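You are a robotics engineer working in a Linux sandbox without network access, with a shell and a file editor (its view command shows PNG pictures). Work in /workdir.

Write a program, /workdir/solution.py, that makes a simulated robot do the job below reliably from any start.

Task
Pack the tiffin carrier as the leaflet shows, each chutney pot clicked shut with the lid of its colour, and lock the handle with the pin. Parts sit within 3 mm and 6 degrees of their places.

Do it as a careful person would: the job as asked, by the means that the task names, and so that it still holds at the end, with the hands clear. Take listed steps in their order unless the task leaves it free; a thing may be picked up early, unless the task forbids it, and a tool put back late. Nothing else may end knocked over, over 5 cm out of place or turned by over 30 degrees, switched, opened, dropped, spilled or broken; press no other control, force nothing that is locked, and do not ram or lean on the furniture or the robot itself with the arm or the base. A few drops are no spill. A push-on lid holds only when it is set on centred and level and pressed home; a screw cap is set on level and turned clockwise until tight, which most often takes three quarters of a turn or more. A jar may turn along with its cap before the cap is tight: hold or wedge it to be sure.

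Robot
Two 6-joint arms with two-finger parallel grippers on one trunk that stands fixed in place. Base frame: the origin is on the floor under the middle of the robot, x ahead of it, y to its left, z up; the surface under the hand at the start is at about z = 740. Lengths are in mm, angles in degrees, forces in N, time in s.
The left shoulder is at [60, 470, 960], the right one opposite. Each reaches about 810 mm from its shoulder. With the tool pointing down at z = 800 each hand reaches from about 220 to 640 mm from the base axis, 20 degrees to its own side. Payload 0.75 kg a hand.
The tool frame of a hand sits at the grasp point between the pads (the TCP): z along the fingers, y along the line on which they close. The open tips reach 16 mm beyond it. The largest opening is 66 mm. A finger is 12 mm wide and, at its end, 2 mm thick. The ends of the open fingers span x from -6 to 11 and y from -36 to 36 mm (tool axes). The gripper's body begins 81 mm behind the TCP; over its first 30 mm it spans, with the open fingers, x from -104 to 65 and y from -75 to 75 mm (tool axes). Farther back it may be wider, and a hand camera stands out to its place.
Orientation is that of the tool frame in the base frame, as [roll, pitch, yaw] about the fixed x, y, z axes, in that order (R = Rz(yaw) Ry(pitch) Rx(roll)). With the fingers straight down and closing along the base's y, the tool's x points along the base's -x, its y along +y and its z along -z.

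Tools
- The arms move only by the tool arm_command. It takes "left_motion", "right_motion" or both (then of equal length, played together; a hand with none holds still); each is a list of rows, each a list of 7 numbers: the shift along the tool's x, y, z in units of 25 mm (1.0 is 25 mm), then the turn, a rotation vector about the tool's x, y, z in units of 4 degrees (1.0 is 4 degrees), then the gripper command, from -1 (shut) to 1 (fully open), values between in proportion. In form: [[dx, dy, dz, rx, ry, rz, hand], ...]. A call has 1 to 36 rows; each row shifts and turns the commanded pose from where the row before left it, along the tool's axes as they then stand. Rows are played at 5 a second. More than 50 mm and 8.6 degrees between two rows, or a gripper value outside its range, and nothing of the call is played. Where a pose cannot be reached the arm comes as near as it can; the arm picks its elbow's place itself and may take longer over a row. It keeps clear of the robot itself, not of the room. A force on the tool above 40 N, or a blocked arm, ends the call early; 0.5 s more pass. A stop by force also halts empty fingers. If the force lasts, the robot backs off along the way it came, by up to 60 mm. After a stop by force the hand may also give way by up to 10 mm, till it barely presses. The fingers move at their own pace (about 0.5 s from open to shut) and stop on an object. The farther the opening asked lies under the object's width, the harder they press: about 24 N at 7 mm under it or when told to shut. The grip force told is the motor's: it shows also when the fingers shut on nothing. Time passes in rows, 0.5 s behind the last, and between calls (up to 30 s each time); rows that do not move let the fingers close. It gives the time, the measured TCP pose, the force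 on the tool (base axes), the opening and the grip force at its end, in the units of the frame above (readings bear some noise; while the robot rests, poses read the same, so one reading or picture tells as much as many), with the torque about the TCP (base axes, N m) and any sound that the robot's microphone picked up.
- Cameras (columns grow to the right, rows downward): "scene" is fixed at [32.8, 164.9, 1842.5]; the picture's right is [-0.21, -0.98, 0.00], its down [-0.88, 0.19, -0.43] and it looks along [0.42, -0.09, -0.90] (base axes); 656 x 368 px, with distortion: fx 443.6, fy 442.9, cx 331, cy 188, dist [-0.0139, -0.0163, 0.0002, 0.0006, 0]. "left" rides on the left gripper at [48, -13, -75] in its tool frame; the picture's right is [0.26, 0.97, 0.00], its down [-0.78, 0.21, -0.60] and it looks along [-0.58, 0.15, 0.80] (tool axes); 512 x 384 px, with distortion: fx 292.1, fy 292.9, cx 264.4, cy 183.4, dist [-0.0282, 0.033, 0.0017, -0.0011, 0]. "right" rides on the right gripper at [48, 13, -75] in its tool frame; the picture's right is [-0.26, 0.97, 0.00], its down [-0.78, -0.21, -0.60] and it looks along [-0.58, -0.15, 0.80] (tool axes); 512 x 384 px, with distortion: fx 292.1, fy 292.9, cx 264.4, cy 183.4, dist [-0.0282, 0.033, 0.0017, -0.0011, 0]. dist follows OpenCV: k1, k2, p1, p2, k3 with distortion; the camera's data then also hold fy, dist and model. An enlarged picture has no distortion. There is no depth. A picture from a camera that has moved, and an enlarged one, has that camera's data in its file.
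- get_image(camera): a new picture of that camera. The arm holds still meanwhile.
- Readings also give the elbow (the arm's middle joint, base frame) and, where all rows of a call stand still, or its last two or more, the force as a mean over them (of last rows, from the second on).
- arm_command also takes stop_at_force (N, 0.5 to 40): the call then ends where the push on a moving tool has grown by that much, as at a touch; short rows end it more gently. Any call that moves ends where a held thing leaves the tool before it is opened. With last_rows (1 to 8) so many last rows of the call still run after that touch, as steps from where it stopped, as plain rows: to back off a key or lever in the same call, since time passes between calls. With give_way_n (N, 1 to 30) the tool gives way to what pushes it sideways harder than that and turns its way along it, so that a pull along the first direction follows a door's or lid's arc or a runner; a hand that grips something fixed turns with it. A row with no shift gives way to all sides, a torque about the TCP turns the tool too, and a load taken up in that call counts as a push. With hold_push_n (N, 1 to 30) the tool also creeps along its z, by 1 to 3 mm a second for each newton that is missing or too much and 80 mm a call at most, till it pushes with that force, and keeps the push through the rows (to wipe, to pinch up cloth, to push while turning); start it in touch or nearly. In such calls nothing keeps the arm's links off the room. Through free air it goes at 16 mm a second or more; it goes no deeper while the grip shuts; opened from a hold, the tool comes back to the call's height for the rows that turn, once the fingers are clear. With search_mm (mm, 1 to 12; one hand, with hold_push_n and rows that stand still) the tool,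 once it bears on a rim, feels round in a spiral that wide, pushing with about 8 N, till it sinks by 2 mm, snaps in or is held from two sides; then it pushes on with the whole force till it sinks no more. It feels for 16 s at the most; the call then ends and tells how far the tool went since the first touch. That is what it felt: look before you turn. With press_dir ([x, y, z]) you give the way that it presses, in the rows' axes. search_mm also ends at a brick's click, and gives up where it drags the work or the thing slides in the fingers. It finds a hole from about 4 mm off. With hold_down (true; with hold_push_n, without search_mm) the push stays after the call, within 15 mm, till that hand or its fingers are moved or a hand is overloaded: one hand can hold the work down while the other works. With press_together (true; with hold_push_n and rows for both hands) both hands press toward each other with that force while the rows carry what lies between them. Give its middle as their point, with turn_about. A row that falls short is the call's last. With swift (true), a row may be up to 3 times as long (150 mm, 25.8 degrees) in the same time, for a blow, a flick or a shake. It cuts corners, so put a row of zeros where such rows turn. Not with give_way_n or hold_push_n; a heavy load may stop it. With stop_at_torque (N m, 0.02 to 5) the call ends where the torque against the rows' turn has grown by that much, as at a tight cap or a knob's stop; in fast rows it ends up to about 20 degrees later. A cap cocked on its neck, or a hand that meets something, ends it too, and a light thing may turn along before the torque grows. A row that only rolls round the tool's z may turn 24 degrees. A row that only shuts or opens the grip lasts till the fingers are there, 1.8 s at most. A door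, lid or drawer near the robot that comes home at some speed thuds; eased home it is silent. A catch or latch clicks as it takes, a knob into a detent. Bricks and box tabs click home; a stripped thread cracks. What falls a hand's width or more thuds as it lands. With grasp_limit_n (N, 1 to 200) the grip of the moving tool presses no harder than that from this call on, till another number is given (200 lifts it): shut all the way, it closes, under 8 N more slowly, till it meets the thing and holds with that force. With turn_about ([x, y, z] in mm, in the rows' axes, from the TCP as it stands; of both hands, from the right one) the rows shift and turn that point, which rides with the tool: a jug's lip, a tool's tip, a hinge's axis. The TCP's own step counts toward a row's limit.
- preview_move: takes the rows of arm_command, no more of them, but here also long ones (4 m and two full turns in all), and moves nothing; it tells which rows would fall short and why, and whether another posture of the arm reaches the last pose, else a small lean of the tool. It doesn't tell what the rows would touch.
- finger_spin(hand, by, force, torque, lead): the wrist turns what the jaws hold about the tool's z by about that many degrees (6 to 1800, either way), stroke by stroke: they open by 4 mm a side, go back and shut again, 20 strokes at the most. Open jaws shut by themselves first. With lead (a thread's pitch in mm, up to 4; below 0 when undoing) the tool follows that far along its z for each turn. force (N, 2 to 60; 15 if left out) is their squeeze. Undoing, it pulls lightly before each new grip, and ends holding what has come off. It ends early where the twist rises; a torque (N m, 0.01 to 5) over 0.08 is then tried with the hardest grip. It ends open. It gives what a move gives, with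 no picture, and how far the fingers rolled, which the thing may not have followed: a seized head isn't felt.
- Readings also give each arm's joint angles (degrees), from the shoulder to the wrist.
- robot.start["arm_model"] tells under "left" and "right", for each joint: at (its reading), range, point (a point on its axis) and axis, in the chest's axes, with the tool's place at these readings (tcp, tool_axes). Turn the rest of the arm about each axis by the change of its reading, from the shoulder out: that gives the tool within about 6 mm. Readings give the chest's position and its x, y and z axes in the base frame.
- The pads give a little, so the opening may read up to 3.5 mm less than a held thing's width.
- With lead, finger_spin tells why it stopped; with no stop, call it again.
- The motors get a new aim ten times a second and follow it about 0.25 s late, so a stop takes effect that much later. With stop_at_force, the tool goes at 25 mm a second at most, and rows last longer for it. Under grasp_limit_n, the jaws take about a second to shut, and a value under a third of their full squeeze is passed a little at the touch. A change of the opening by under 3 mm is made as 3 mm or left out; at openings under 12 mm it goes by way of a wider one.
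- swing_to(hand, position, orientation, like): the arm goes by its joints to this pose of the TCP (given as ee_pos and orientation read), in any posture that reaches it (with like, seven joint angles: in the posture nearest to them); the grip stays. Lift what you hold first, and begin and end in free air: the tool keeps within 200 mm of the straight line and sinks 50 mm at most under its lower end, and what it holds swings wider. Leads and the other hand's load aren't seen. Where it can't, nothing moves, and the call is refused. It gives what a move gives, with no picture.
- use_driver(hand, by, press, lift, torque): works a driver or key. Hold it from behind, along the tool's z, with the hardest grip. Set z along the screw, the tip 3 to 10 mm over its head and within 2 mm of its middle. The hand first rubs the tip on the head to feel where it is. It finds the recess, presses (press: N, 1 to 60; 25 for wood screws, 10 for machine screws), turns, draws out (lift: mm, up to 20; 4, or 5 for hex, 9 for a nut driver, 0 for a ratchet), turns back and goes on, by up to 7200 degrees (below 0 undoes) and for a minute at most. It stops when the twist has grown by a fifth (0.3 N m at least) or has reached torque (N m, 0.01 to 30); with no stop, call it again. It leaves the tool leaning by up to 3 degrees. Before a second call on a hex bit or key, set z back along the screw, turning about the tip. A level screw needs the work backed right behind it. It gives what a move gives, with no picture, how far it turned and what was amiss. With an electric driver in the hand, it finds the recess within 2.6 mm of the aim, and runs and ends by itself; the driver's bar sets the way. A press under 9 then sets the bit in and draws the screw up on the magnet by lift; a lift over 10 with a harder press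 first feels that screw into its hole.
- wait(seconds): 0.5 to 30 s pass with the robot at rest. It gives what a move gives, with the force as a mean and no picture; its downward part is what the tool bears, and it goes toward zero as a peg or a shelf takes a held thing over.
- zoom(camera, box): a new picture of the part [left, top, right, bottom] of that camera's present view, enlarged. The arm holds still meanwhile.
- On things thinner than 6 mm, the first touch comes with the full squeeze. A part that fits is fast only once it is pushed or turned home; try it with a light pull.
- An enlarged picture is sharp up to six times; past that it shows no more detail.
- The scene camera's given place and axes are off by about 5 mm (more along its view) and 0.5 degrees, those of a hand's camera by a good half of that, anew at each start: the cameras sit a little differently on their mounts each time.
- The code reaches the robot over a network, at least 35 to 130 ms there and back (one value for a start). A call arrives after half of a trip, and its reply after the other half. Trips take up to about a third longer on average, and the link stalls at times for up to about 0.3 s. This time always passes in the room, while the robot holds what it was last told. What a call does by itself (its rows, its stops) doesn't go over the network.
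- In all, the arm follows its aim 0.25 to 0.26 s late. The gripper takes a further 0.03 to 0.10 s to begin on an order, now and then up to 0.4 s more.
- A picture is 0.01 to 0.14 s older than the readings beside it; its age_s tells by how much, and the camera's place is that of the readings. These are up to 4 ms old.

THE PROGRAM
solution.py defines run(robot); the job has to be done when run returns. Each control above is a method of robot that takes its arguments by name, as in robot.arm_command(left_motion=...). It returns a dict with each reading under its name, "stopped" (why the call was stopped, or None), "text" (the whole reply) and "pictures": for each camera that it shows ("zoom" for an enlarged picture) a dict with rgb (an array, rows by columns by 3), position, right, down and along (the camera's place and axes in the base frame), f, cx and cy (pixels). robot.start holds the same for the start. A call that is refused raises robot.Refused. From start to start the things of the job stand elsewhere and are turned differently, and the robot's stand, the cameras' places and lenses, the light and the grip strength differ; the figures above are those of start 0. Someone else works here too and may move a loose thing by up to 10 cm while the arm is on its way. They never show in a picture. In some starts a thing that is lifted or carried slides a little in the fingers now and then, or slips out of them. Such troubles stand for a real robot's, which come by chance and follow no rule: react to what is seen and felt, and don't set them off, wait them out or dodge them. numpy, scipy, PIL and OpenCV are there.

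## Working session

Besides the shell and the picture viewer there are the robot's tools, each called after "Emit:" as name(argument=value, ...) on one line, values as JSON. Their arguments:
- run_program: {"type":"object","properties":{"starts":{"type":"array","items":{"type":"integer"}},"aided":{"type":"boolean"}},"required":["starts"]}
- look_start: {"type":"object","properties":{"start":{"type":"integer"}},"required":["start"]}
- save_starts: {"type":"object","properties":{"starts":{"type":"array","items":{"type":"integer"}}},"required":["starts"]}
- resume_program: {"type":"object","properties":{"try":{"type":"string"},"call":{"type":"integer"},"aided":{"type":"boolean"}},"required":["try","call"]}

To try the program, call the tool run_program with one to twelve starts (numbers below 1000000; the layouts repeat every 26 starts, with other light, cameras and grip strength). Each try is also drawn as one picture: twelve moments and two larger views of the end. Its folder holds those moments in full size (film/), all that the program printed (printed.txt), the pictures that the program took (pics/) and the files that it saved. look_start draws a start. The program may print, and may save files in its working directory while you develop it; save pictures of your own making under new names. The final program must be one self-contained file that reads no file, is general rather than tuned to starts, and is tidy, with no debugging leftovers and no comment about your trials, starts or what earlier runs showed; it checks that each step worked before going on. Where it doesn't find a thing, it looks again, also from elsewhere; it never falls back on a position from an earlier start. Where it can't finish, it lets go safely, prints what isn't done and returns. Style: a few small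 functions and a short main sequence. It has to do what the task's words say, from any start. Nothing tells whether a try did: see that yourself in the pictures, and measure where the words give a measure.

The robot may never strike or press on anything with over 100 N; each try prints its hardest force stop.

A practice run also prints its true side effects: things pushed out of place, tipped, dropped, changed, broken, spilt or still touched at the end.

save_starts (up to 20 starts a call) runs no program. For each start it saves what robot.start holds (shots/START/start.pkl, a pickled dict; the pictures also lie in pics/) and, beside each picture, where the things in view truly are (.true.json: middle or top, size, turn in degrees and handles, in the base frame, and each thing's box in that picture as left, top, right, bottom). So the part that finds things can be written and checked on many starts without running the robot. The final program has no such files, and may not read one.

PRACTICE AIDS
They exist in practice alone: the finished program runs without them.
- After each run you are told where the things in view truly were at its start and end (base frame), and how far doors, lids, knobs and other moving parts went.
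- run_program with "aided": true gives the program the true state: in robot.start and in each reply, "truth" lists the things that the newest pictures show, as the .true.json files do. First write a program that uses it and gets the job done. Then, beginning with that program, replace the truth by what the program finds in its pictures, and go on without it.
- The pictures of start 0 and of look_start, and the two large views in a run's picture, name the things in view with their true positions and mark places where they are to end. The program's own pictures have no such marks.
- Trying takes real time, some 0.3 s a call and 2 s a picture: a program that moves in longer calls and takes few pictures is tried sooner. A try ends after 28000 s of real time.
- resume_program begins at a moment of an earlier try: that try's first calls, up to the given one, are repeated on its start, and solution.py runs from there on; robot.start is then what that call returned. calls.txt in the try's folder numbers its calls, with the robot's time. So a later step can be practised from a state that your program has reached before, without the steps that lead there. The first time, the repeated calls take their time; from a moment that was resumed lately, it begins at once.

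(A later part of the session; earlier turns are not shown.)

Emit:
run_program(starts=[49,74], aided=true)

```text
start 49: the program ran to its end; ended at 961 s after 337 calls; force stops 0; side effects: none; picture: runs/038_start49/film.png
truly, at the start (base frame, mm): tiffin carrier middle [482.0, 145.0, 827.0], turned -90.0 degrees; ribbed tin middle [338.0, 345.0, 764.0], turned -90.0 degrees; three well tin middle [377.0, 534.0, 764.0], turned 94.0 degrees; quartered tin middle [651.0, 480.0, 764.0], turned -13.0 degrees; cheela roll middle [705.0, -213.0, 753.0], turned 97.0 degrees; cheela roll middle [404.0, -151.0, 761.0], turned 23.0 degrees; cheela roll middle [498.0, -89.0, 757.0], turned 110.0 degrees; laddoo middle [589.0, -266.0, 756.0], turned 22.0 degrees; laddoo middle [302.0, -336.0, 756.0], turned 124.0 degrees; laddoo middle [620.0, -146.0, 756.0], turned -123.0 degrees; laddoo middle [497.0, 29.0, 756.0], turned -70.0 degrees; green chutney pot middle [402.0, -58.0, 753.0], turned 7.0 degrees; red chutney pot middle [333.0, -54.0, 753.0], turned -5.0 degrees; green chutney pot middle [429.0, 36.0, 753.0], turned -91.0 degrees; tiffin lid middle [514.0, 312.0, 749.0], turned -95.0 degrees; carrying handle middle [360.0, 109.0, 786.0], turned -90.0 degrees
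truly, at the end (base frame, mm): tiffin carrier middle [482.0, 145.0, 827.0], turned -89.0 degrees; ribbed tin middle [482.0, 145.0, 770.0], turned -89.0 degrees; three well tin middle [377.0, 534.0, 764.0], turned 94.0 degrees; quartered tin middle [651.0, 480.0, 764.0], turned -13.0 degrees; cheela roll middle [453.0, -20.0, 753.0], turned 73.0 degrees; cheela roll middle [404.0, -151.0, 761.0], turned 23.0 degrees; cheela roll middle [499.0, -89.0, 757.0], turned 110.0 degrees; laddoo middle [589.0, -266.0, 756.0], turned 22.0 degrees; laddoo middle [302.0, -336.0, 756.0], turned 124.0 degrees; laddoo middle [620.0, -146.0, 756.0], turned -123.0 degrees; laddoo middle [497.0, 29.0, 756.0], turned -70.0 degrees; green chutney pot middle [402.0, -58.0, 753.0], turned 7.0 degrees; red chutney pot middle [333.0, -54.0, 753.0], turned -5.0 degrees; green chutney pot middle [429.0, 36.0, 753.0], turned -91.0 degrees; tiffin lid middle [514.0, 312.0, 749.0], turned -95.0 degrees; carrying handle middle [360.0, 109.0, 786.0], turned -90.0 degrees
calls 337 real 631 cpu 66

start 74: the program ran to its end; ended at 918 s after 329 calls; force stops 0; side effects: none; picture: runs/038_start74/film.png
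truly, at the start (base frame, mm): tiffin carrier middle [551.0, 236.0, 827.0], turned -99.0 degrees; ribbed tin middle [385.0, 413.0, 764.0], turned -87.0 degrees; three well tin middle [413.0, 606.0, 764.0], turned -85.0 degrees; quartered tin middle [576.0, 574.0, 764.0], turned -102.0 degrees; cheela roll middle [394.0, -228.0, 753.0], turned -158.0 degrees; cheela roll middle [387.0, -50.0, 761.0], turned 83.0 degrees; cheela roll middle [651.0, -232.0, 753.0], turned -159.0 degrees; laddoo middle [334.0, 20.0, 756.0], turned -75.0 degrees; laddoo middle [462.0, -166.0, 764.0], turned -90.0 degrees; laddoo middle [557.0, -166.0, 764.0], turned -90.0 degrees; laddoo middle [658.0, -40.0, 756.0], turned 137.0 degrees; green chutney pot middle [463.0, 49.0, 753.0], turned -79.0 degrees; red chutney pot middle [474.0, 120.0, 753.0], turned -96.0 degrees; green chutney pot middle [405.0, 64.0, 753.0], turned 143.0 degrees; tiffin lid middle [550.0, 406.0, 749.0], turned -93.0 degrees; carrying handle middle [396.0, 195.0, 786.0], turned -90.0 degrees
truly, at the end (base frame, mm): tiffin carrier middle [530.0, 217.0, 827.0], turned -95.0 degrees; ribbed tin middle [530.0, 216.0, 770.0], turned -95.0 degrees; three well tin middle [413.0, 606.0, 764.0], turned -85.0 degrees; quartered tin middle [576.0, 574.0, 764.0], turned -102.0 degrees; cheela roll middle [394.0, -228.0, 753.0], turned -158.0 degrees; cheela roll middle [387.0, -50.0, 761.0], turned 83.0 degrees; cheela roll middle [643.0, -236.0, 753.0], turned -159.0 degrees; laddoo middle [334.0, 20.0, 756.0], turned -75.0 degrees; laddoo middle [462.0, -166.0, 764.0], turned -90.0 degrees; laddoo middle [557.0, -166.0, 764.0], turned -90.0 degrees; laddoo middle [658.0, -40.0, 756.0], turned 137.0 degrees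; green chutney pot middle [463.0, 49.0, 753.0], turned -79.0 degrees; red chutney pot middle [474.0, 120.0, 753.0], turned -96.0 degrees; green chutney pot middle [405.0, 64.0, 753.0], turned 143.0 degrees; tiffin lid middle [555.0, 404.0, 749.0], turned -95.0 degrees; carrying handle middle [396.0, 195.0, 786.0], turned -90.0 degrees
calls 329 real 621 cpu 63
```

```bash
cd /workdir; for s in 49 74; do echo == $s; grep -v "fit#\|jaws\|lower calls\|seat" runs/038_start$s/notes.txt | cut -c1-170; done
```

```text
== 49
[69] PLAN ribbed tin left 0.05 l0 t0 d0 [334.4 347.9 740. ] -> [480.1 150.5 746.1]
[82] checkpoint holding ribbed tin t 193.40
[97]   nearer [-2.8 -2.8  0. ]
[106] SEEN ribbed tin [ 0.5 -0.6  0.9] [-0.1  0.3  0.5] 0.99 misfit 0.40 in carrier [ 0.5 -0.6] [([0.0, 0.0, 30.0], 0.0, 0)]
[106] PLAN cheela roll right 1.15 l0 t-32 d1 [ 707.6 -205.4  753.4] -> [452.  -14.  752.6]
[126] checkpoint holding cheela roll t 348.50
[137] COAX red lid right [554.6  33.6 740.9] [-20.  -34.6   0. ]
[173] FOUND red lid upturned False [532.6  -0.3 740.2] [([651.0, 480.0, 764.0], 0), ([333.0, -54.0, 753.0], 0)]
[173] COAX cheela roll right [498.7 -83.2 758.4] [-40.   0.   0.]
[194] FOUND cheela roll upturned False [499.2 -83.4 758.1] [([453.0, -20.0, 753.0], 36), ([404.0, -151.0, 761.0], 0), ([499.0, -89.0, 757.0], 8)]
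[194] FLIP 0 was upturned False
[194] PLAN red lid right 0.49 l-25 t0 d0 [532.6  -0.3 740.2] -> [404.  -2. 740.]
[210] checkpoint holding red lid t 631.60
[220] FLIP 1 was upturned True
[220] PLAN red lid left 0.17 l-5 t0 d0 [405.1  -1.1 740.4] -> [320. 370. 740.]
[236] checkpoint holding red lid t 711.30
[248] FLIP 2 was upturned True
[248] PLAN red lid left 0.68 l55 t0 d0 [320.1 370.1 740.6] -> [296. 382. 756.]
[262] checkpoint holding red lid t 788.30
[272]   tipped: opening 36.60 miss [-1.2 -0.5 -0.2]
[293] FOUND red lid upturned True [305.2 379.  738.7] [([651.0, 480.0, 764.0], 0), ([333.0, -54.0, 753.0], 0)]
[293] FLIP 3 was upturned True
[293] PLAN red lid left 0.92 l55 t0 d0 [305.2 379.  738.7] -> [296. 382. 756.]
[306] checkpoint holding red lid t 891.50
[315]   tipped: opening 36.20 miss [-1.1  0.  -0.5]
[336] FOUND red lid upturned False [301.5 378.7 740.5] [([651.0, 480.0, 764.0], 0), ([333.0, -54.0, 753.0], 0)]
[337] DONE 960.80
== 74
[69] PLAN ribbed tin left 0.06 l0 t0 d0 [390.4 409.1 740. ] -> [555.8 233.4 746.1]
[83] checkpoint holding ribbed tin t 193.80
[97]   nearer [-25.2 -30.8   0. ]
[109] SEEN ribbed tin [-0.7 -0.5  0.3] [ 0.1  0.5 -0.7] 0.95 misfit 0.44 in carrier [-0.7 -0.5] [([-1.0, -0.0, 30.0], 0.0, 0)]
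[109] COAX red lid left [580.8 100.5 740.3] [-34.6 -20.    0. ]
[139] FOUND red lid upturned False [554.7  90.6 739.6] [([576.0, 574.0, 764.0], 0), ([474.0, 120.0, 753.0], 0)]
[140] COAX cheela roll right [ 655.2 -234.7  754.2] [-40.   0.   0.]
[167] FOUND cheela roll upturned False [ 647.9 -238.6  753.2] [([394.0, -228.0, 753.0], 0), ([387.0, -50.0, 761.0], 0), ([643.0, -236.0, 753.0], 0)]
[167] FLIP 0 was upturned False
[167] PLAN red lid left 0.33 l-25 t0 d0 [554.7  90.6 739.6] -> [380. 364. 740.]
[184] checkpoint holding red lid t 560.00
[196] FLIP 1 was upturned True
[196] PLAN red lid left 0.69 l55 t0 d0 [382.1 364.4 740.3] -> [356. 460. 756.]
[211] checkpoint holding red lid t 644.30
[220]   tipped: opening 36.10 miss [-2.2 -0.7 -1.9]
[241] FOUND red lid upturned True [367.  462.4 739.6] [([576.0, 574.0, 764.0], 0), ([474.0, 120.0, 753.0], 0)]
[241] FLIP 2 was upturned True
[241] PLAN red lid left 0.76 l55 t0 d0 [367.  462.4 739.6] -> [356. 460. 756.]
[254] checkpoint holding red lid t 744.50
[264]   tipped: opening 36.10 miss [-2.1 -0.8 -1.7]
[285] FOUND red lid upturned False [359.2 460.6 739.9] [([576.0, 574.0, 764.0], 0), ([474.0, 120.0, 753.0], 0)]
[285] FLIP 3 was upturned False
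[285] PLAN red lid left 0.73 l55 t0 d0 [359.2 460.6 739.9] -> [356. 460. 756.]
[298] checkpoint holding red lid t 848.40
[307]   tipped: opening 36.30 miss [-0.7 -1.3 -0.6]
[328] FOUND red lid upturned True [366.8 462.1 739.2] [([576.0, 574.0, 764.0], 0), ([474.0, 120.0, 753.0], 0)]
[329] DONE 918.10
```

```bash
cd /workdir; ls; wc -l src/*.py; ls bak
```

```text
__pycache__
bak
dev
pics
runs
shots
solution.py
src
start0
tmp
   108 src/a_geo.py
   188 src/b_arm.py
   119 src/c_view.py
   147 src/d_shapes.py
   156 src/e_fit.py
   173 src/f_world.py
   346 src/g_plan.py
   257 src/h_look.py
   314 src/i_hand.py
   198 src/j_job.py
  2006 total
final_a.py
final_b.py
src_035
src_036
v1
v10
v11
v12
v13
v14
v2
v3
v4
v5
v6
v7
v8
v9
```

```bash
cd /workdir; cat src/j_job.py
```

```text
# ---------------------------------------------------------------- the job

def leaflet(world):
    """The leaflet's steps in their order: which kind of part goes where."""
    carrier, ribbed, wells, quartered = world.things[:4]
    yield TINS[0], Target(shift(Z * SEAT), carrier)
    for y in (LANE, -LANE, 0):
        yield ROLL, Target(shift([0, y, TIN_FLOOR + ROLL.rest]), ribbed, carrier)
    yield TINS[1], Target(shift(Z * PITCH), ribbed, carrier)
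    for colour, x in (("green", -WELL), ("green", WELL), ("red", 0)):
        yield POTS[colour], Target(shift([x, 0, TIN_FLOOR]), wells)
    for colour in ("green", "red"):
        for pot in world.of(POTS[colour]):
            yield CAPS[colour], Target(shift(Z * CAP_HEIGHT), pot)
    yield TINS[2], Target(shift(Z * PITCH), wells, carrier)
    for x, y in itertools.product((-QUARTER, QUARTER), repeat=2):
        yield LADDOO, Target(shift([x, y, TIN_FLOOR + LADDOO.rest]), quartered, carrier)
    yield LID, Target(shift(Z * PITCH), quartered, carrier)
    yield HANDLE, Target(shift(Z * HANDLE_HEIGHT), carrier)
    yield PIN, Target(shift(Z * HOLE_HEIGHT), carrier)


def misfit(thing, target, across=None, turned=4.5):
    """How far a thing is from its place: 1 is as far as is let pass."""
    shape, worst = thing.shape, 0.0
    across = across or (np.array([2.2, 5.0]) if shape is PIN else 2.4 if shape.small or shape is HANDLE else 1.9)
    tilted = np.inf if shape in (ROLL, LADDOO, PIN) else 1.5 if shape in (LID, *TINS) else 4.5
    for off in (inv(pose) @ thing.pose for pose in target.poses()):
        tilt, yaw = np.degrees(np.arccos(np.clip([off[2, 2], abs(off[0, 0])], -1, 1)))
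        worst = max(worst, np.hypot(*off[:2, 3] / across), off[2, 3] / 3.5, tilt / tilted, yaw / turned * bool(shape.period))
    return worst


def seated(world, thing, target):
    """Whether a part is in its place, a pot's lid with a click; each correction widens what is let pass."""
    if thing.shape in CAPS.values():
        return world.packer.snapped and misfit(thing, target) < 2
    return misfit(thing, target) < 1 + 0.12 * thing.corrections


def inspect(world, arm, thing, target):
    """Measures how a part sits in the carrier; raises Trouble if it is not about in its place."""
    shape, carrier = thing.shape, world.carrier
    view = look_at(world, arm, carry(target.pose(), 0.7 * PIN_HEAD if shape is PIN else shape.middle), 240)
    if thing is not world.top():
        sight_stack(world, view, 3.0)
    views, look, yaw = [into_tin(world, view) if shape.small else view], against_steel(shape), 3 * bool(shape.period)
    fitted = lambda T: fit(views, look, T, [4, 4, 3, 3, 3, yaw], reach=7.0)
    pose, share = fitted(target.pose())
    if shape is PIN and share < 0.58:
        pose, share = max((fitted(target.pose() @ shift(-X * out)) for out in range(0, 65, 8)), key=lambda pair: pair[1])
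    if not convincing(shape, share):
        raise Trouble(f"the {thing.name} is not to be seen in its place")
    if pose[2, 2] > np.cos(np.radians(1.5 if shape is LID else 8 if shape in TINS else 4)):
        pose = fit(views, look, upright(pose[:3, 3], yaw_of(pose)), [3, 3, 2, 0, 0, yaw], reach=4.0)[0]
    thing.pose = pose
    if thing is world.top() and abs((pose - target.pose())[2, 3]) < 8:
        thing.pose = upright([*pose[:2, 3], target.pose()[2, 3]], yaw_of(pose))
        offset, tilt = sight_seat(world, arm, thing)
        if offset is not None:
            world.move_stack(carrier, shift((pose - carrier.pose)[:3, 3] * [1, 1, 0] - offset) @ carrier.pose)
        sight_posts(world, view, POSTS, [0.2, 0.2, 0, 0, 0, 0.7], box([0], [0], range(-4, 5, 2)))
        thing.pose = pose if shape is LID else pose @ turn(tilt)


def drag(world, thing):
    """Draws a roll or a pot's lid that no grip reaches some way over the table, and finds it again."""
    if thing.shape not in (ROLL, *CAPS.values()) or inside(world, thing.pose):
        raise Trouble(f"no grip reaches the {thing.name}")
    arm, pull = plan_drag(world, thing)
    park(world, world.other(arm))
    coax(world, arm, thing, pull)
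    thing.pose = shift(pull) @ thing.pose
    find_again(world, thing)


def bring(world, plan, thing, target):
    """Carries a thing as planned: into its place if a target is given, else to a spot on the table."""
    arm = plan.arm
    take(world, plan, thing)
    if target:
        (insert_pin if thing.shape is PIN else put)(world, arm, target)
        thing.pose = target.pose()
    elif plan.target[2, 2] < 0:
        tip_over(world, arm, plan.target)
        find_again(world, thing)
    else:
        lay_down(world, arm, plan.target)
        thing.pose = upright([*thing.pose[:2, 3], TABLE + thing.shape.rest], yaw_of(thing.pose))
        arm.set_jaws(WIDEST)
        sight(world, arm.look(), thing)


def move(world, thing, target):
    """Makes the next move of a thing: into its place, or to where it can be taken better. Gives the arm to look with."""
    thing.corrections += inside(world, thing.pose)
    shape, goal = thing.shape, target.pose()
    slight = misfit(thing, target, 9, 3 if shape is PIN else 10) < 1 and shape not in (*POTS.values(), *CAPS.values())
    aside = (thing.pose - goal)[:3, 3] * [1, 1, 0]
    if slight and shape is ROLL:
        coax(world, world.packer, thing, -aside - 1.5 * unit(aside))
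        return world.packer
    if slight:
        thing.pose = shift(aside) @ goal
        plan = best_plan(world, thing, goal, "slide")
    else:
        plan = plan_for(world, thing, on_edge(world, thing), "turn") if thing.upturned else plan_for(world, thing, goal, "pack")
    if plan.grip is None:
        drag(world, thing)
        return plan.arm
    park(world, world.other(plan.arm))
    if shape is PIN:
        sight_closed(world, plan.arm)
    (slide if slight else bring)(world, plan, thing, target if plan.target is goal else None)
    return plan.arm


def finish(world, arm, thing, target):
    """Checks a part that lies in the carrier, and clicks it shut if it is a pot's lid."""
    inspect(world, arm, thing, target)
    if thing.shape in CAPS.values() and not arm.snapped and misfit(thing, target) < 2:
        click_shut(world, arm, thing)
        inspect(world, arm, thing, target)
    if seated(world, thing, target):
        thing.pose, thing.packed = upright([*thing.pose[:2, 3], target.pose()[2, 3]], yaw_of(thing.pose)), True


def empty_hand(world, arm):
    """Draws the hand out, and lays what it holds back where it came from, or else where that is easiest."""
    for attempt in range(5):
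        try:
            if arm.load and not arm.holding():
                arm.load.pose, arm.load = arm.tool() @ arm.hold, None
            withdraw(arm)
            if arm.load:
                arm.hold = inv(arm.plan.grip.pose) if attempt else arm.hold
                spots = [*free_spots(world, arm.load, arm, attempt), arm.plan.source] if attempt > 1 else [arm.load.home]
                spot = min(spots, key=lambda pose: Plan(world, arm, arm.load, pose, pose, [arm.plan.grip]).risk)
                lay_down(world, arm, spot, look=not attempt)
            return
        except MISHAPS as why:
            print(why)


def next_part(world, shape):
    """The loose part of this kind to go on with: one that is in the carrier, else the easiest to get."""
    return min((thing for thing in world.of(shape) if not thing.packed), key=lambda thing: (
        np.inf if thing.pose is None else -1 if inside(world, thing.pose)
        else 300 * thing.troubles + np.linalg.norm(thing.pose[:3, 3] - world.packer.shoulder)))


def pack(world, shape, target):
    """Brings one part of this kind into its place; after trouble it looks again and tries anew."""
    world.packer.snapped, lost = False, None
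    for _ in range(20):
        arm, thing = world.packer, lost or next_part(world, shape)
        try:
            if lost or thing.pose is None:
                find_again(world, thing)
                if shape.small or not inside(world, thing.pose):
                    find_carrier(world)
                lost, thing = None, next_part(world, shape)
            if thing.pose is None:
                raise Trouble(f"the {thing.name} is not in sight")
            if not seated(world, thing, target):
                arm = move(world, thing, target)
            if inside(world, thing.pose):
                park(world, world.other(arm))
                finish(world, arm, thing, target)
            if thing.packed:
                return
        except MISHAPS as why:
            print(why)
            lost, thing.troubles = thing, thing.troubles + 1
            for arm in world.arms:
                empty_hand(world, arm)
            if thing.troubles > 7 or any(arm.load for arm in world.arms):
                break
    raise Trouble(f"the {shape.name} could not be packed")


def run(robot):
    world = World(robot)
    try:
        survey(world)
        for shape, target in leaflet(world):
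            pack(world, shape, target)
    except MISHAPS as why:
        print(f"Stopped: {why}. Not packed:", ", ".join(thing.name for thing in world.things if not thing.packed))
    else:
        print("The carrier is packed and its handle is locked.")
    for arm in world.arms:
        try:
            park(world, arm)
        except Trouble as why:
            print(why)
```

```bash
cd /workdir; cat src/i_hand.py
```

```text
# ---------------------------------------------------------------- taking and setting down

class Target:
    """Where a part is to go: a pose in the frame of the thing that is to bear it, or else on the table.

    A part that has play on its bearer is also kept true to the carrier, and aimed halfway between the two.
    """

    def __init__(self, place, base=None, carrier=None):
        self.place, self.base, self.carrier = place, base, carrier

    def poses(self):
        frames = [upright([*thing.pose[:2, 3], self.base.pose[2, 3]], yaw_of(thing.pose)) for thing in (self.base, self.carrier) if thing]
        return [T @ self.place for T in frames or [np.eye(4)]]

    def pose(self):
        return blend(self.poses()[0], self.poses()[-1], 0.5)


def creep(shape):
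    """How far a part comes to rest beside where the packing hand lets it go."""
    return np.array([-0.5, 0.6, 0]) * (shape in (LID, *TINS))


def approach(world, arm, way):
    """Takes the hand to the outer end of a way that it is to go in by."""
    route(world, arm, arm.toward(way[-1]))
    arm.resync()
    arm.settle(way[-1], 3.0, 6.0)
    arm.way = way


def withdraw(arm):
    """Draws the hand out from wherever it is on its way in."""
    way, arm.way, arm.wish = arm.way, [], arm.q.copy()
    gone = lambda T: np.linalg.norm((T - way[0])[:3, 3])
    rest = [T for T in way if gone(T) > gone(arm.tool()) + 3]
    for stops, mm in ((rest[:1], 4.0), (rest[1:], 10.0)):
        if stops:
            arm.line(*stops, mm=mm, dither=0)


def grasp(world, plan, thing):
    """Closes the hand on the thing as planned, looking at it twice on the way."""
    arm, grip, thing.pose = plan.arm, plan.grip, plan.source
    along = lambda offsets: [shift(offset) @ thing.pose @ grip.pose for offset in offsets]
    deep = hemmed(world, thing.shape, thing.pose)
    offsets = plan.way if deep else way_in(thing.pose, grip)
    look = lambda: sight_stack(world, arm.look(), 2.0) if deep else sight(world, arm.look(), thing)
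    arm.jaws = WIDEST
    approach(world, arm, along(offsets))
    look()
    arm.jaws = max(grip.width + (4 if deep else 9), 11)
    arm.line(*along(offsets)[-2:0:-1])
    arm.settle(along(offsets)[1], 1.2, 4.0)
    look()
    arm.way = along(offsets)
    arm.line(arm.way[0], mm=5.0)
    for _ in range(3):
        if 1.5 < abs(arm.miss()[2]) < 7:
            arm.line(shift(Z * arm.miss()[2] / 2) @ arm.way[0])
            arm.wish = arm.toward(arm.way[0])
    if np.linalg.norm(arm.miss()) > 7:
        raise Trouble(f"something is in the way at the {thing.name}")
    arm.set_jaws(0, grip.force)
    thing.home = thing.home if inside(world, thing.pose) and thing.home is not None else thing.pose
    arm.load, arm.plan, arm.hold, arm.way = thing, plan, inv(arm.tool()) @ thing.pose, along(plan.way)


def take(world, plan, thing):
    """Lifts the thing as planned and measures how it sits in the fingers."""
    fresh = thing.shape.small or not inside(world, thing.pose)
    grasp(world, plan, thing)
    withdraw(plan.arm)
    sight_load(plan.arm, plan.arm.look(), fresh)


def slide(world, plan, thing, target):
    """Takes a part that lies a little beside its place, and slides it there without lifting it out."""
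    arm, pull = plan.arm, (target.pose() - thing.pose)[:3, 3]
    grasp(world, plan, thing)
    if thing.shape is PIN:
        return leave_pin(arm, shift(pull) @ thing.pose)
    arm.hold[1, 3] = inv(plan.grip.pose)[1, 3]
    try:
        if arm.holding():
            arm.settle(shift((target.pose() - arm.tool() @ arm.hold)[:3, 3] * [1, 1, 0] + Z - creep(thing.shape)) @ arm.tool(), 0.5, 3.0)
    finally:
        release(arm)


class Placing:
    """The way by which the load in this hand goes to a target, kept up to date by looking."""

    def __init__(self, world, arm, target):
        self.world, self.arm, self.target, thing = world, arm, target, arm.load
        self.grip = copy.copy(arm.plan.grip)
        self.grip.pose, self.grip.drop = inv(arm.hold), self.grip.drop if target.base else min(self.grip.drop, 1)
        near = around(world.obstacles(thing), target.pose()[:3, 3], 350)
        _, pose, self.offsets = rate(world, arm, thing, self.grip, target.pose(), near, False, 4.0, -2.0)
        if pose is None:
            raise Trouble(f"the {thing.name} cannot be set down as it is held")
        self.variant = inv(target.pose()) @ pose
        approach(world, arm, [self.tool(offset) for offset in self.offsets])

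    def tool(self, offset=0 * Z):
        return shift(offset + Z * self.grip.drop) @ self.target.pose() @ self.variant @ inv(self.arm.hold)

    def align(self):
        """Looks at the load, and at the carrier and the pot where they are to bear it."""
        view, base = self.arm.look(), self.target.base
        sight_load(self.arm, view)
        if base:
            sight_stack(self.world, past_load(view), 1.5)
        if base and base.shape in POTS.values():
            pose, share = fit([into_tin(self.world, past_load(view))], base.shape, base.pose, [0.7, 0.7, 0.3, 0, 0, 0], reach=2.0)
            base.pose = pose if convincing(base.shape, share) else base.pose
        self.arm.way = [self.tool(offset) for offset in self.offsets]


def lower(arm, T, brink, play, along):
    """Lowers the load from its brink to the tool pose T; where it bears too early, it tries beside that."""
    across = np.cross(Z, along)
    for tries, aside in enumerate((0 * along, 1.5 * along, -1.5 * along, 1.5 * across, -1.5 * across, 3 * along, -3 * along)):
        arm.settle(shift(aside + Z * brink) @ T)
        for height in [brink - 15, 12, 0] if brink > 30 else [brink - 15, 0] if brink > 15 else [0]:
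            stops = [shift(aside + Z * height) @ T]
            if not height:
                stops.append(arm.tool(arm.pressing(arm.toward(stops[0]), 2.5)))
            arm.line(*stops, mm=6.0)
            if (arm.tool() - T)[2, 3] > (height + 6 if height else play + 0.4 * tries):
                break
        else:
            return
        brink = brink if height else min(brink, (arm.tool() - T)[2, 3] + 8)
    raise Trouble(f"the {arm.load.name} does not go down into its place")


def release(arm, fall=0.0, play=4.0):
    """Lets go of the load and draws the hand back."""
    arm.set_jaws(max(arm.plan.grip.width + play, 12))
    arm.load.pose, arm.load = shift(-Z * fall) @ arm.tool() @ arm.hold, None
    arm.way = [shift((arm.tool() - arm.way[0])[:3, 3] * [1, 1, 0]) @ T for T in arm.way]
    withdraw(arm)


def lay_down(world, arm, pose, look=True):
    """Lays the load down at this pose outside the carrier. Fingers that lie flat under it are drawn out level."""
    placing = Placing(world, arm, Target(pose))
    if look:
        placing.align()
    arm.line(*arm.way[-2:0:-1], placing.tool(), mm=5.0)
    ahead = placing.tool()[:3, 2]
    flat = abs(placing.tool()[2, 1]) > 0.6
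    back = -45 * unit(ahead * [1, 1, 0]) if flat else -25 * ahead
    arm.way = [placing.tool(offset) for offset in (0 * Z, back, back + 20 * Z)]
    release(arm, placing.grip.drop, 28 if flat else 4)


def draw_carrier(world, arm, pull):
    """Draws the carrier over the table by the tin that has just been set into it, and eases the arm again."""
    flat = lambda T: upright(T[:3, 3] * [1, 1, 0], yaw_of(T))
    before, goal = flat(arm.tool() @ arm.hold), shift(pull) @ arm.tool(arm.wish)
    arm.line(goal, mm=3.0)
    arm.line(shift(0.7 * arm.miss(arm.hold[:3, 3]) * [1, 1, 0]) @ goal, mm=3.0)
    arm.line(arm.tool(), mm=3.0)
    world.move_stack(world.carrier, flat(arm.tool() @ arm.hold) @ inv(before) @ world.carrier.pose)


def put(world, arm, target):
    """Sets the load into the carrier, lets go and draws back."""
    shape, placing = arm.load.shape, Placing(world, arm, target)
    tips = world.carrier.pose[2, 3] + POST_TOP - target.pose()[2, 3]
    brink = tips - 30 if shape in TINS else tips + 7 if shape is HANDLE else 13
    placing.align()
    arm.line(*(placing.tool(offset) for offset in placing.offsets[::-1] if offset[2] > max(brink, 24) + 5),
             placing.tool(Z * max(brink, 24)))
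    placing.align()
    if placing.grip.drop:
        arm.line(placing.tool(Z * 6), mm=5.0)
        arm.settle(placing.tool(), 0.8, 2.5)
    else:
        play = 8 if shape in CAPS.values() else 0.6 if shape is LID else 4.5
        lower(arm, placing.tool(-creep(shape)), brink, play, world.carrier.pose[:3, 0])
    if shape is TINS[0] and np.linalg.norm(pull := nearer(world, arm)) >= 10:
        draw_carrier(world, arm, pull)
    release(arm, placing.grip.drop)


def tip_over(world, arm, pose):
    """Stands an upturned lid on its edge at this pose, and draws it on so that it tips over in the fingers."""
    placing, hollow = Placing(world, arm, Target(pose)), unit(pose[:3, 2] * [1, 1, 0])
    placing.align()
    arm.settle(placing.tool(12 * Z - 14 * hollow), 2.0, 1.0)
    arm.line(placing.tool(-14 * hollow), mm=2.0)
    arm.line(placing.tool(-2 * Z - 7 * hollow), placing.tool(-5 * Z), mm=1.0)
    release(arm, play=12.0)


def fingertips_over(world, arm, thing, pull=0 * Z):
    """Brings the closed fingers in over a part; gives the tool pose at which their tips touch it."""
    if (way := plan_touch(world, arm, thing, pull)[1]) is None:
        raise Trouble(f"the fingers do not reach the {thing.name}")
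    arm.set_jaws(0, 10)
    approach(world, arm, way)
    arm.line(*way[-2:0:-1])
    return way[0]


def click_shut(world, arm, cap):
    """Presses a lid home on its pot with the closed fingers, as gently as will do."""
    T = fingertips_over(world, arm, cap)
    for newtons in (14, 22, 29, 35):
        arm.settle(shift(Z * 12) @ T)
        arm.line(T, mm=4.0)
        arm.press(newtons)
        if arm.snapped:
            return withdraw(arm)
    raise Trouble(f"the {cap.name} does not click shut")


def coax(world, arm, thing, pull):
    """Draws a roll or a pot's lid along, with the fingertips laid lightly on it."""
    T, down = fingertips_over(world, arm, thing, pull), Z * (2.7 if thing.shape is ROLL else 6)
    arm.settle(shift(Z * 7) @ T, 1.0, 1.0)
    arm.line(shift(-down) @ T, mm=2.0)
    arm.line(shift(pull - down) @ T, mm=0.7)
    arm.line(shift(pull + Z * 8) @ T, mm=2.0)
    withdraw(arm)


NUDGES = [Z, 3.5 * Z, 2.5 * Y + 2 * Z, -2.5 * Y + 2 * Z, -1.5 * Z]


def feed(arm, poses, mm=1.5, within=3.3):
    """Feeds the pin on through these tool poses; tells whether its tip went freely."""
    for T in poses:
        arm.line(T, mm=mm)
        if np.linalg.norm(arm.miss(carry(arm.hold, TIP.middle))[:2]) > within:
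            return False
    return True


def caught(arm):
    """Tells by a light upward pull whether the uprights hold the pin."""
    T = arm.tool()
    arm.line(shift(Z * 14) @ T, mm=4.0)
    held = arm.miss(carry(arm.hold, PIN_HEAD))[2] > 8
    arm.line(T, mm=4.0)
    return held


def thread_pin(world, arm, target, second):
    """Feeds the pin through both uprights in short steps; tells whether it went home.

    Where its tip bears on an upright, the pin is drawn back a little and aimed beside that, at the first one only once.
    Between the uprights the hand gives way sideways, so that the pin does not lever the carrier round.
    """
    def aim(out, near, far=NUDGES[0]):
        swing = turn(np.degrees(np.cross(X, far - NUDGES[0]) / (2 * POST)))
        return target.pose() @ shift(near - POST * X) @ swing @ shift((POST - out) * X) @ placing.variant @ inv(arm.hold)

    sight_tip(world, arm)
    placing, tip = Placing(world, arm, target), carry(arm.hold, TIP.middle)
    for near in (NUDGES[0], second):
        arm.settle(aim(168, 0 * Z), 1.5, 1.5, tip)
        view = past_load(arm.look(carry(world.carrier.pose, [-POST, 0, HOLE_HEIGHT]), 50))
        sight_posts(world, view, HOLES, [0.7, 1.2, 1, 0, 0, 0.8], box(range(-6, 7, 2), [-2.5, 0, 2.5], range(-4, 5, 2)))
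        arm.way = [aim(out, near) for out in (0, 25, 80, 170)]
        arm.settle(aim(164, near), 0.7, 0.7, tip)
        if feed(arm, [aim(out, near) for out in (154, 149, 145, 140, 133)]):
            break
        arm.line(aim(164, near), mm=3.0, dither=0)
    else:
        return False
    for out in range(117, 20, -16):
        if not feed(arm, [aim(out, near)], 4.0, 4.0):
            return False
        aside = arm.miss() @ target.pose()[:3, 1]
        near = near - Y * aside * (abs(aside) > 0.8)
    for far in NUDGES:
        arm.way = [aim(out, near, far) for out in (0, 25, 80, 170)]
        arm.line(aim(21, near, far))
        if feed(arm, [aim(out, near, far) for out in (15, 11, 7)]):
            return feed(arm, [aim(2, near, far)], within=6.0) and caught(arm)
        arm.line(aim(21, near, far), mm=3.0, dither=0)
    return False


def leave_pin(arm, goal):
    """Slides the pin along its axis till it is at the goal, and lets go of it."""
    try:
        for _ in range(4):
            short = (PIN_HEAD - carry(inv(goal) @ arm.tool() @ arm.hold, PIN_HEAD))[0]
            if abs(short) > 0.6:
                arm.line(shift(0.8 * short * goal[:3, 0]) @ arm.tool(arm.wish), mm=1.5)
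    finally:
        arm.way = [arm.tool() @ shift(-Z * back) for back in (0, 20, 50)]
        release(arm, play=9.0)


def insert_pin(world, arm, target):
    """Pushes the pin home. Where it does not get through, it is drawn out and the other hand looks at the carrier."""
    for second in NUDGES[1:] * 2:
        if thread_pin(world, arm, target, second):
            return leave_pin(arm, target.pose())
        print("the pin missed a hole")
        withdraw(arm)
        park(world, arm)
        sight_closed(world, world.other(arm))
        park(world, world.other(arm))
    raise Trouble("the pin does not find the holes")
```

```bash
cd /workdir; cat src/h_look.py
```

```text
# ---------------------------------------------------------------- looking

def tour(world, arm):
    """Pictures of the table from all round, taken by this arm; each tour goes a little otherwise."""
    views, swerve = [], next(world.swerves) * np.array([1, 0, 0, 0, 0, 2])
    for q in SURVEY:
        arm.travel(arm.mirrored(q + swerve))
        views.append(arm.look())
    arm.travel(arm.mirrored(PARK))
    balance_colours(arm, views)
    return views


def survey(world):
    """Calibrates the arms, finds the kit and maps the rest."""
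    for arm in world.arms:
        arm.resync()
    world.helper.travel(world.helper.mirrored(PARK))
    for _ in range(3):
        views = tour(world, world.packer) + tour(world, world.helper)
        pairs = match_features(views)
        calibrate(world.arms, views, lambda _: epipolar_misses(views, pairs), [24, 16, 12, 8, 6, 4, 3, 2, 1.5, 1, .7, .5, .5])
        identify(world, views)
        if world.carrier.pose is not None:
            refine(world, views, pairs)
            identify(world, views)
            return map_clutter(world, views)
    raise Trouble("the carrier is not in sight")


def park(world, arm):
    if abs(arm.wish - arm.mirrored(PARK)).max() > 1:
        route(world, arm, arm.mirrored(PARK))


def look_at(world, arm, point, distance, slant=Z, radius=np.inf):
    """A view of this point and of what lies within this radius of it."""
    if (q := vantage(world, arm, point, distance, slant)) is None:
        raise Trouble(f"the {arm.name} hand finds no place to look from")
    route(world, arm, q)
    if not arm.load:
        arm.set_jaws(WIDEST)
    return arm.look(point, radius)


def past_load(view):
    """The view with what the hand holds marked as hiding the rest."""
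    arm, past = view.arm, copy.copy(view)
    shape = arm.load.shape.rough
    past.cover(carry(arm.tool(view.q) @ arm.hold, shape.hull if shape is TIN else shape.corners), 2.0)
    return past


def into_tin(world, view):
    """The view of what is inside the uppermost tin."""
    return view.through(carry(world.top().pose, disc(RIM - 3, RIM_HEIGHT)))


def against_steel(shape):
    """The shape as it is seen when it lies in the carrier, where the pin is known by its head."""
    return {LID: LID, PIN: LOCKING}.get(shape) or shape.plain()


def far_apart(A, B, mm, degrees):
    return np.linalg.norm((A - B)[:3, 3]) > mm or np.linalg.norm(twist(inv(A) @ B)) > degrees


def sight(world, view, thing):
    """Corrects where a thing that lies free is by this view; raises Trouble if it is not about where it was."""
    shape = against_steel(thing.shape) if inside(world, thing.pose) else thing.shape
    level = upright(thing.pose[:3, 3], yaw_of(thing.pose))
    pose, share = fit([view], shape, thing.pose, np.minimum(shape.freedom, [6, 6, 1.5, 0, 2, 5]), level, reach=6.0)
    if not convincing(shape, share) or far_apart(thing.pose, pose, 9, 10):
        raise Trouble(f"the {thing.name} is not where it was")
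    thing.pose = pose


def sight_stack(world, view, doubt):
    """Corrects where the carrier stands, within about this doubt; raises Trouble if the view shows it gone.

    Once the handle is on, that tells the turn and the place across it, since the lid may shift under it.
    """
    top, shape = world.top(), world.outside()
    fitted = lambda look: fit([view], look, top.pose, [doubt, doubt, 1, 0, 0, doubt / 2 * bool(shape.period)], reach=2 * doubt + 1)
    pose, share = fitted(shape)
    in_sight = len(edge_marks(view, shape, top.pose, 1.0)) > 25 and unit(view.eye - top.pose[:3, 3])[2] > 0.6
    if convincing(shape, share):
        world.move_stack(top, pose)
    elif in_sight and max(share, fitted(shape.rough)[1]) < 0.2:
        raise Trouble("the carrier is not where it was")
    if world.handle.packed:
        pose, handle = top.pose, HANDLE.plain().mapped(inv(world.carrier.pose) @ world.handle.pose)
        sight_posts(world, view, handle, [0, 2, 0.3, 0, 0, 1.5], box([-3, 0, 3], [0], range(-8, 9, 2)))
        top.pose = pose


def sight_posts(world, view, shape, sigma, starts):
    """Corrects where the carrier stands by its uprights or its handle, seeking from these rows of its own y, z and yaw."""
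    fits = [fit([view], shape, world.carrier.pose @ upright([0, y, z], yaw), sigma, reach=2.2) for y, z, yaw in starts]
    moved = lambda T: np.linalg.norm(carry(T - world.carrier.pose, shape.corners), axis=1).mean()
    pose, share = max(fits, key=lambda pair: pair[1] - 0.015 * moved(pair[0]))
    if share > 0.5:
        world.move_stack(world.carrier, pose)


def sight_seat(world, arm, thing):
    """Looks from the side at the uppermost tin or lid. Gives its offset from the carrier's base, and its tilt."""
    carrier, shape = world.carrier.pose, thing.shape
    side, yaw = carrier[:3, 1] * np.sign(carrier[:3, 1] @ (arm.shoulder - carrier[:3, 3])), 2 * bool(shape.period)
    view = look_at(world, arm, carrier[:3, 3] + Z * 95, 330, Z + 0.8 * side, 130)
    level = thing.pose
    for reach in (6.0, 3.0):
        level = fit([view], KNOB if shape is LID else shape, level, [3, 3, 0.5, 0, 0, yaw], reach=reach)[0]
    tilted = fit([view], shape, level, [3, 3, 2, 3, 3, yaw], reach=3.0)[0]
    beneath = upright([*level[:2, 3], carrier[2, 3]], yaw_of(carrier))
    view.cover(carry(beneath, can(60, 10, (level - beneath)[2, 3] + shape.pieces[0][0][0, 2])), 1.0)
    base, share = fit([view], BASE_ASLANT, beneath, [4, 4, 0.3, 0, 0, 0], reach=7.0)
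    return (level - base)[:3, 3] * [1, 1, 0] if share > 0.6 else None, twist(inv(level) @ tilted) * [1, 1, 0]


def sight_closed(world, arm):
    """Corrects from above where the closed carrier stands and how it is turned."""
    sight_stack(world, look_at(world, arm, carry(world.handle.pose, HANDLE.middle), 240), 6.0)


def sight_load(arm, view, fresh=False):
    """Corrects how the load sits in the fingers by this view; raises Trouble if it is gone or far askew.

    Unless the grip is fresh, what was measured before stands till a view clearly shows something else.
    """
    tool, thing, shape = arm.tool(view.q), arm.load, arm.load.shape
    if not arm.holding():
        raise Trouble(f"the {thing.name} is not in the hand")
    looks = [shape if fresh else shape.plain()]
    if shape in (ROLL, LADDOO):
        squashed = shape.mapped(inv(arm.hold) @ np.diag([1, np.clip(arm.opening / arm.plan.grip.width, 0.7, 1), 1, 1]) @ arm.hold)
        looks = [squashed, squashed.plain()]
    pads, kept = tool @ shift([2, 0, 14]), tool @ arm.hold
    fitted = lambda slid: [fit([view], look, nudge(kept, slid, pads), [2, 1, 2, 3, 6, 2], pads, reach=6.0) for look in looks]
    options = fitted(np.zeros(6)) + [(kept, support([view], look, kept) + (0 if fresh else 0.1)) for look in looks]
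    if not convincing(shape, max(share for _, share in options) - 0.2):
        for x, z, pitch in itertools.product((-6, 0, 6), (-12, -6, 0, 6), (-20, -10, 0, 10, 20)):
            options += [(T, share - 0.15) for T, share in fitted(np.array([x, 0, z, 0, pitch, 0])) if convincing(shape, share - 0.15)]
    T, share = max(options, key=lambda pair: pair[1])
    if not convincing(shape, share + 0.12):
        raise Trouble(f"the {thing.name} sits badly in the hand")
    thing.pose, arm.hold = T, inv(tool) @ T


def sight_tip(world, arm):
    """Measures where the far end of the held pin is, against changing stretches of table, till two findings agree."""
    tips = [carry(arm.hold, TIP.middle)]
    for point in itertools.islice(free_points(world, arm.load, arm), 0, 48, 6):
        if (q := vantage(world, arm, point, 380, X + 0.5 * Z, unit(tips[0] - arm.lens()[:3, 3]))) is None:
            continue
        route(world, arm, q)
        pads, view = arm.tool() @ shift([2, 0, 14]), arm.look()
        swung = [nudge(arm.tool() @ arm.hold, pitch * np.eye(6)[4], pads) for pitch in np.arange(-26, 26, 0.5)]
        steel = likeness(view.sample(view.project(np.array([carry(T, TIP.middle) for T in swung])))[0], "steel")
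        ends = np.correlate(steel, np.repeat([-1, 1], 6) / 6)
        T = max(zip(ends, swung[7:]), key=lambda pair: pair[0] + 2 * support([view], PIN, pair[1]))[1]
        T = fit([view], PIN, T, [2, 1, 2, 1, 1, 1], pads, reach=4.0)[0]
        close = arm.look(carry(T, TIP.middle), 45)
        close.clear.fill(1)
        T, share = fit([close], TIP, T, [0, 0, 0, 0, 0.5, 0.5], pads, reach=2.5)
        if share > 0.35:
            tips.append(carry(inv(arm.tool()) @ T, TIP.middle))
            if np.linalg.norm(tips[:-1] - tips[-1], axis=1).min() < 4:
                arm.hold = inv(arm.tool()) @ T
                return
    raise Trouble("the pin's tip is not to be seen")


def look_round(world, point, radius=np.inf):
    """Views of what lies round this point, from above and from two sides, by the arm that is nearer to it."""
    arm, other = sorted(world.arms, key=lambda arm: np.linalg.norm(arm.shoulder - point))
    park(world, other)
    inward = unit((arm.shoulder - point) * [1, 1, 0])
    return [look_at(world, arm, point, 300, Z + 0.2 * inward + side * np.cross(Z, inward), radius) for side in (0.35, 0, -0.35)]


def look_all_over(world):
    views = []
    for arm in world.arms:
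        park(world, arm)
    for arm in world.arms:
        arm.set_jaws(WIDEST)
        views += tour(world, arm)
    return views


def find_carrier(world):
    """Looks for the carrier where it was, and then all over the table."""
    top, whole = world.top(), world.outside()
    shape = BASE if top is world.carrier else whole
    loose = [thing.pose[:3, 3] for thing in world.things if thing.pose is not None and not inside(world, thing.pose)]
    for look in (lambda: look_round(world, carry(top.pose, shape.middle)), lambda: look_all_over(world)):
        views = look()
        pose, share = fit(views_of(views, shape, top.pose), whole, top.pose, [5, 5, 1, 0, 0, 4 * bool(whole.period)])
        if convincing(shape, share) and not far_apart(top.pose, pose, 4, 3):
            return world.move_stack(top, pose)
        for T in [pose] if convincing(shape, share) else candidates(views, shape, 1, loose, z=top.pose[2, 3]):
            if not shape.period:
                T = upright(T[:3, 3], yaw_of(turn_to_posts(views, upright([*T[:2, 3], TABLE])) @ inv(world.carrier.pose) @ top.pose))
            return world.move_stack(top, min(T, T @ turn(Z * 180), key=lambda P: np.linalg.norm(twist(inv(top.pose) @ P))))
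    raise Trouble("the carrier is not in sight")


def find_in_carrier(world, thing, views, last):
    """The pose of a thing that lies in or on the carrier, if these views show it there."""
    shape, top = against_steel(thing.shape), world.top()
    views = [into_tin(world, view) for view in views] if shape.small else views
    settled = lambda T: fit(views, shape, T, [3, 3, 4, 6, 6, 6], reach=5.0)
    others = [carry(one.pose, one.shape.middle) for one in world.things[7:] if one.packed and one.pose[2, 3] > top.pose[2, 3]]
    options = [settled(last)] if inside(world, last) else []
    floor = TIN_FLOOR + shape.rest if shape.small else SEAT if top is world.carrier else PITCH
    for height in () if thing.shape in (HANDLE, PIN) else (floor, floor + 12, floor + 24):
        area = top.pose[:2, 3] - 50, top.pose[:2, 3] + 50
        options += [settled(T) for T in candidates(views, shape, 1, others * shape.small, area, top.pose[2, 3] + height)]
    fresh = [(T, share) for T, share in options if convincing(shape, share - 0.1) and T[2, 3] > top.pose[2, 3] + 1
             and all(np.linalg.norm(carry(T, shape.middle) - other) > 10 for other in others)
             and not (shape.small and np.linalg.norm(carry(inv(top.pose) @ T, shape.corners)[:, :2], axis=1).max() > RIM + 2)]
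    return max(fresh, key=lambda pair: pair[1])[0] if fresh else None


def upturned(views, cap):
    """Whether a pot's lid shows its hollow side, which is dark just inside the rim."""
    contrasts = []
    for view in views:
        T, share = fit([view], cap.shape, cap.pose, [3, 3, 3, 1, 1, 0], reach=5.0)
        (rim, clear), (within, _) = (view.sample(view.project(carry(T, disc(radius, 9.5)))) for radius in (17.2, 14.8))
        contrasts += list(np.log((rim.max(1) + 4) / (within.max(1) + 4))[clear]) * int(convincing(cap.shape, share))
    return np.median(contrasts or 0) > 0.06


def find_again(world, thing):
    """Looks for a loose thing about where it was last, in the carrier, and then all over the table."""
    def search(views):
        if thing.shape in FALLEN:
            thing.pose = find_fallen(views, thing.shape)
        else:
            identify(world, views)

    last, thing.pose = thing.pose, None
    if last is not None and not inside(world, last, 110):
        search(look_round(world, np.r_[last[:2, 3], TABLE]))
    if thing.pose is None:
        views = look_round(world, carry(world.top().pose, TIN.middle))
        thing.pose = find_in_carrier(world, thing, views, last)
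        if thing.pose is None:
            search(views)
    if thing.pose is None:
        search(look_all_over(world))
    if thing.pose is not None and thing.shape in CAPS.values():
        thing.upturned = upturned(look_round(world, carry(thing.pose, thing.shape.middle), 45), thing)
```

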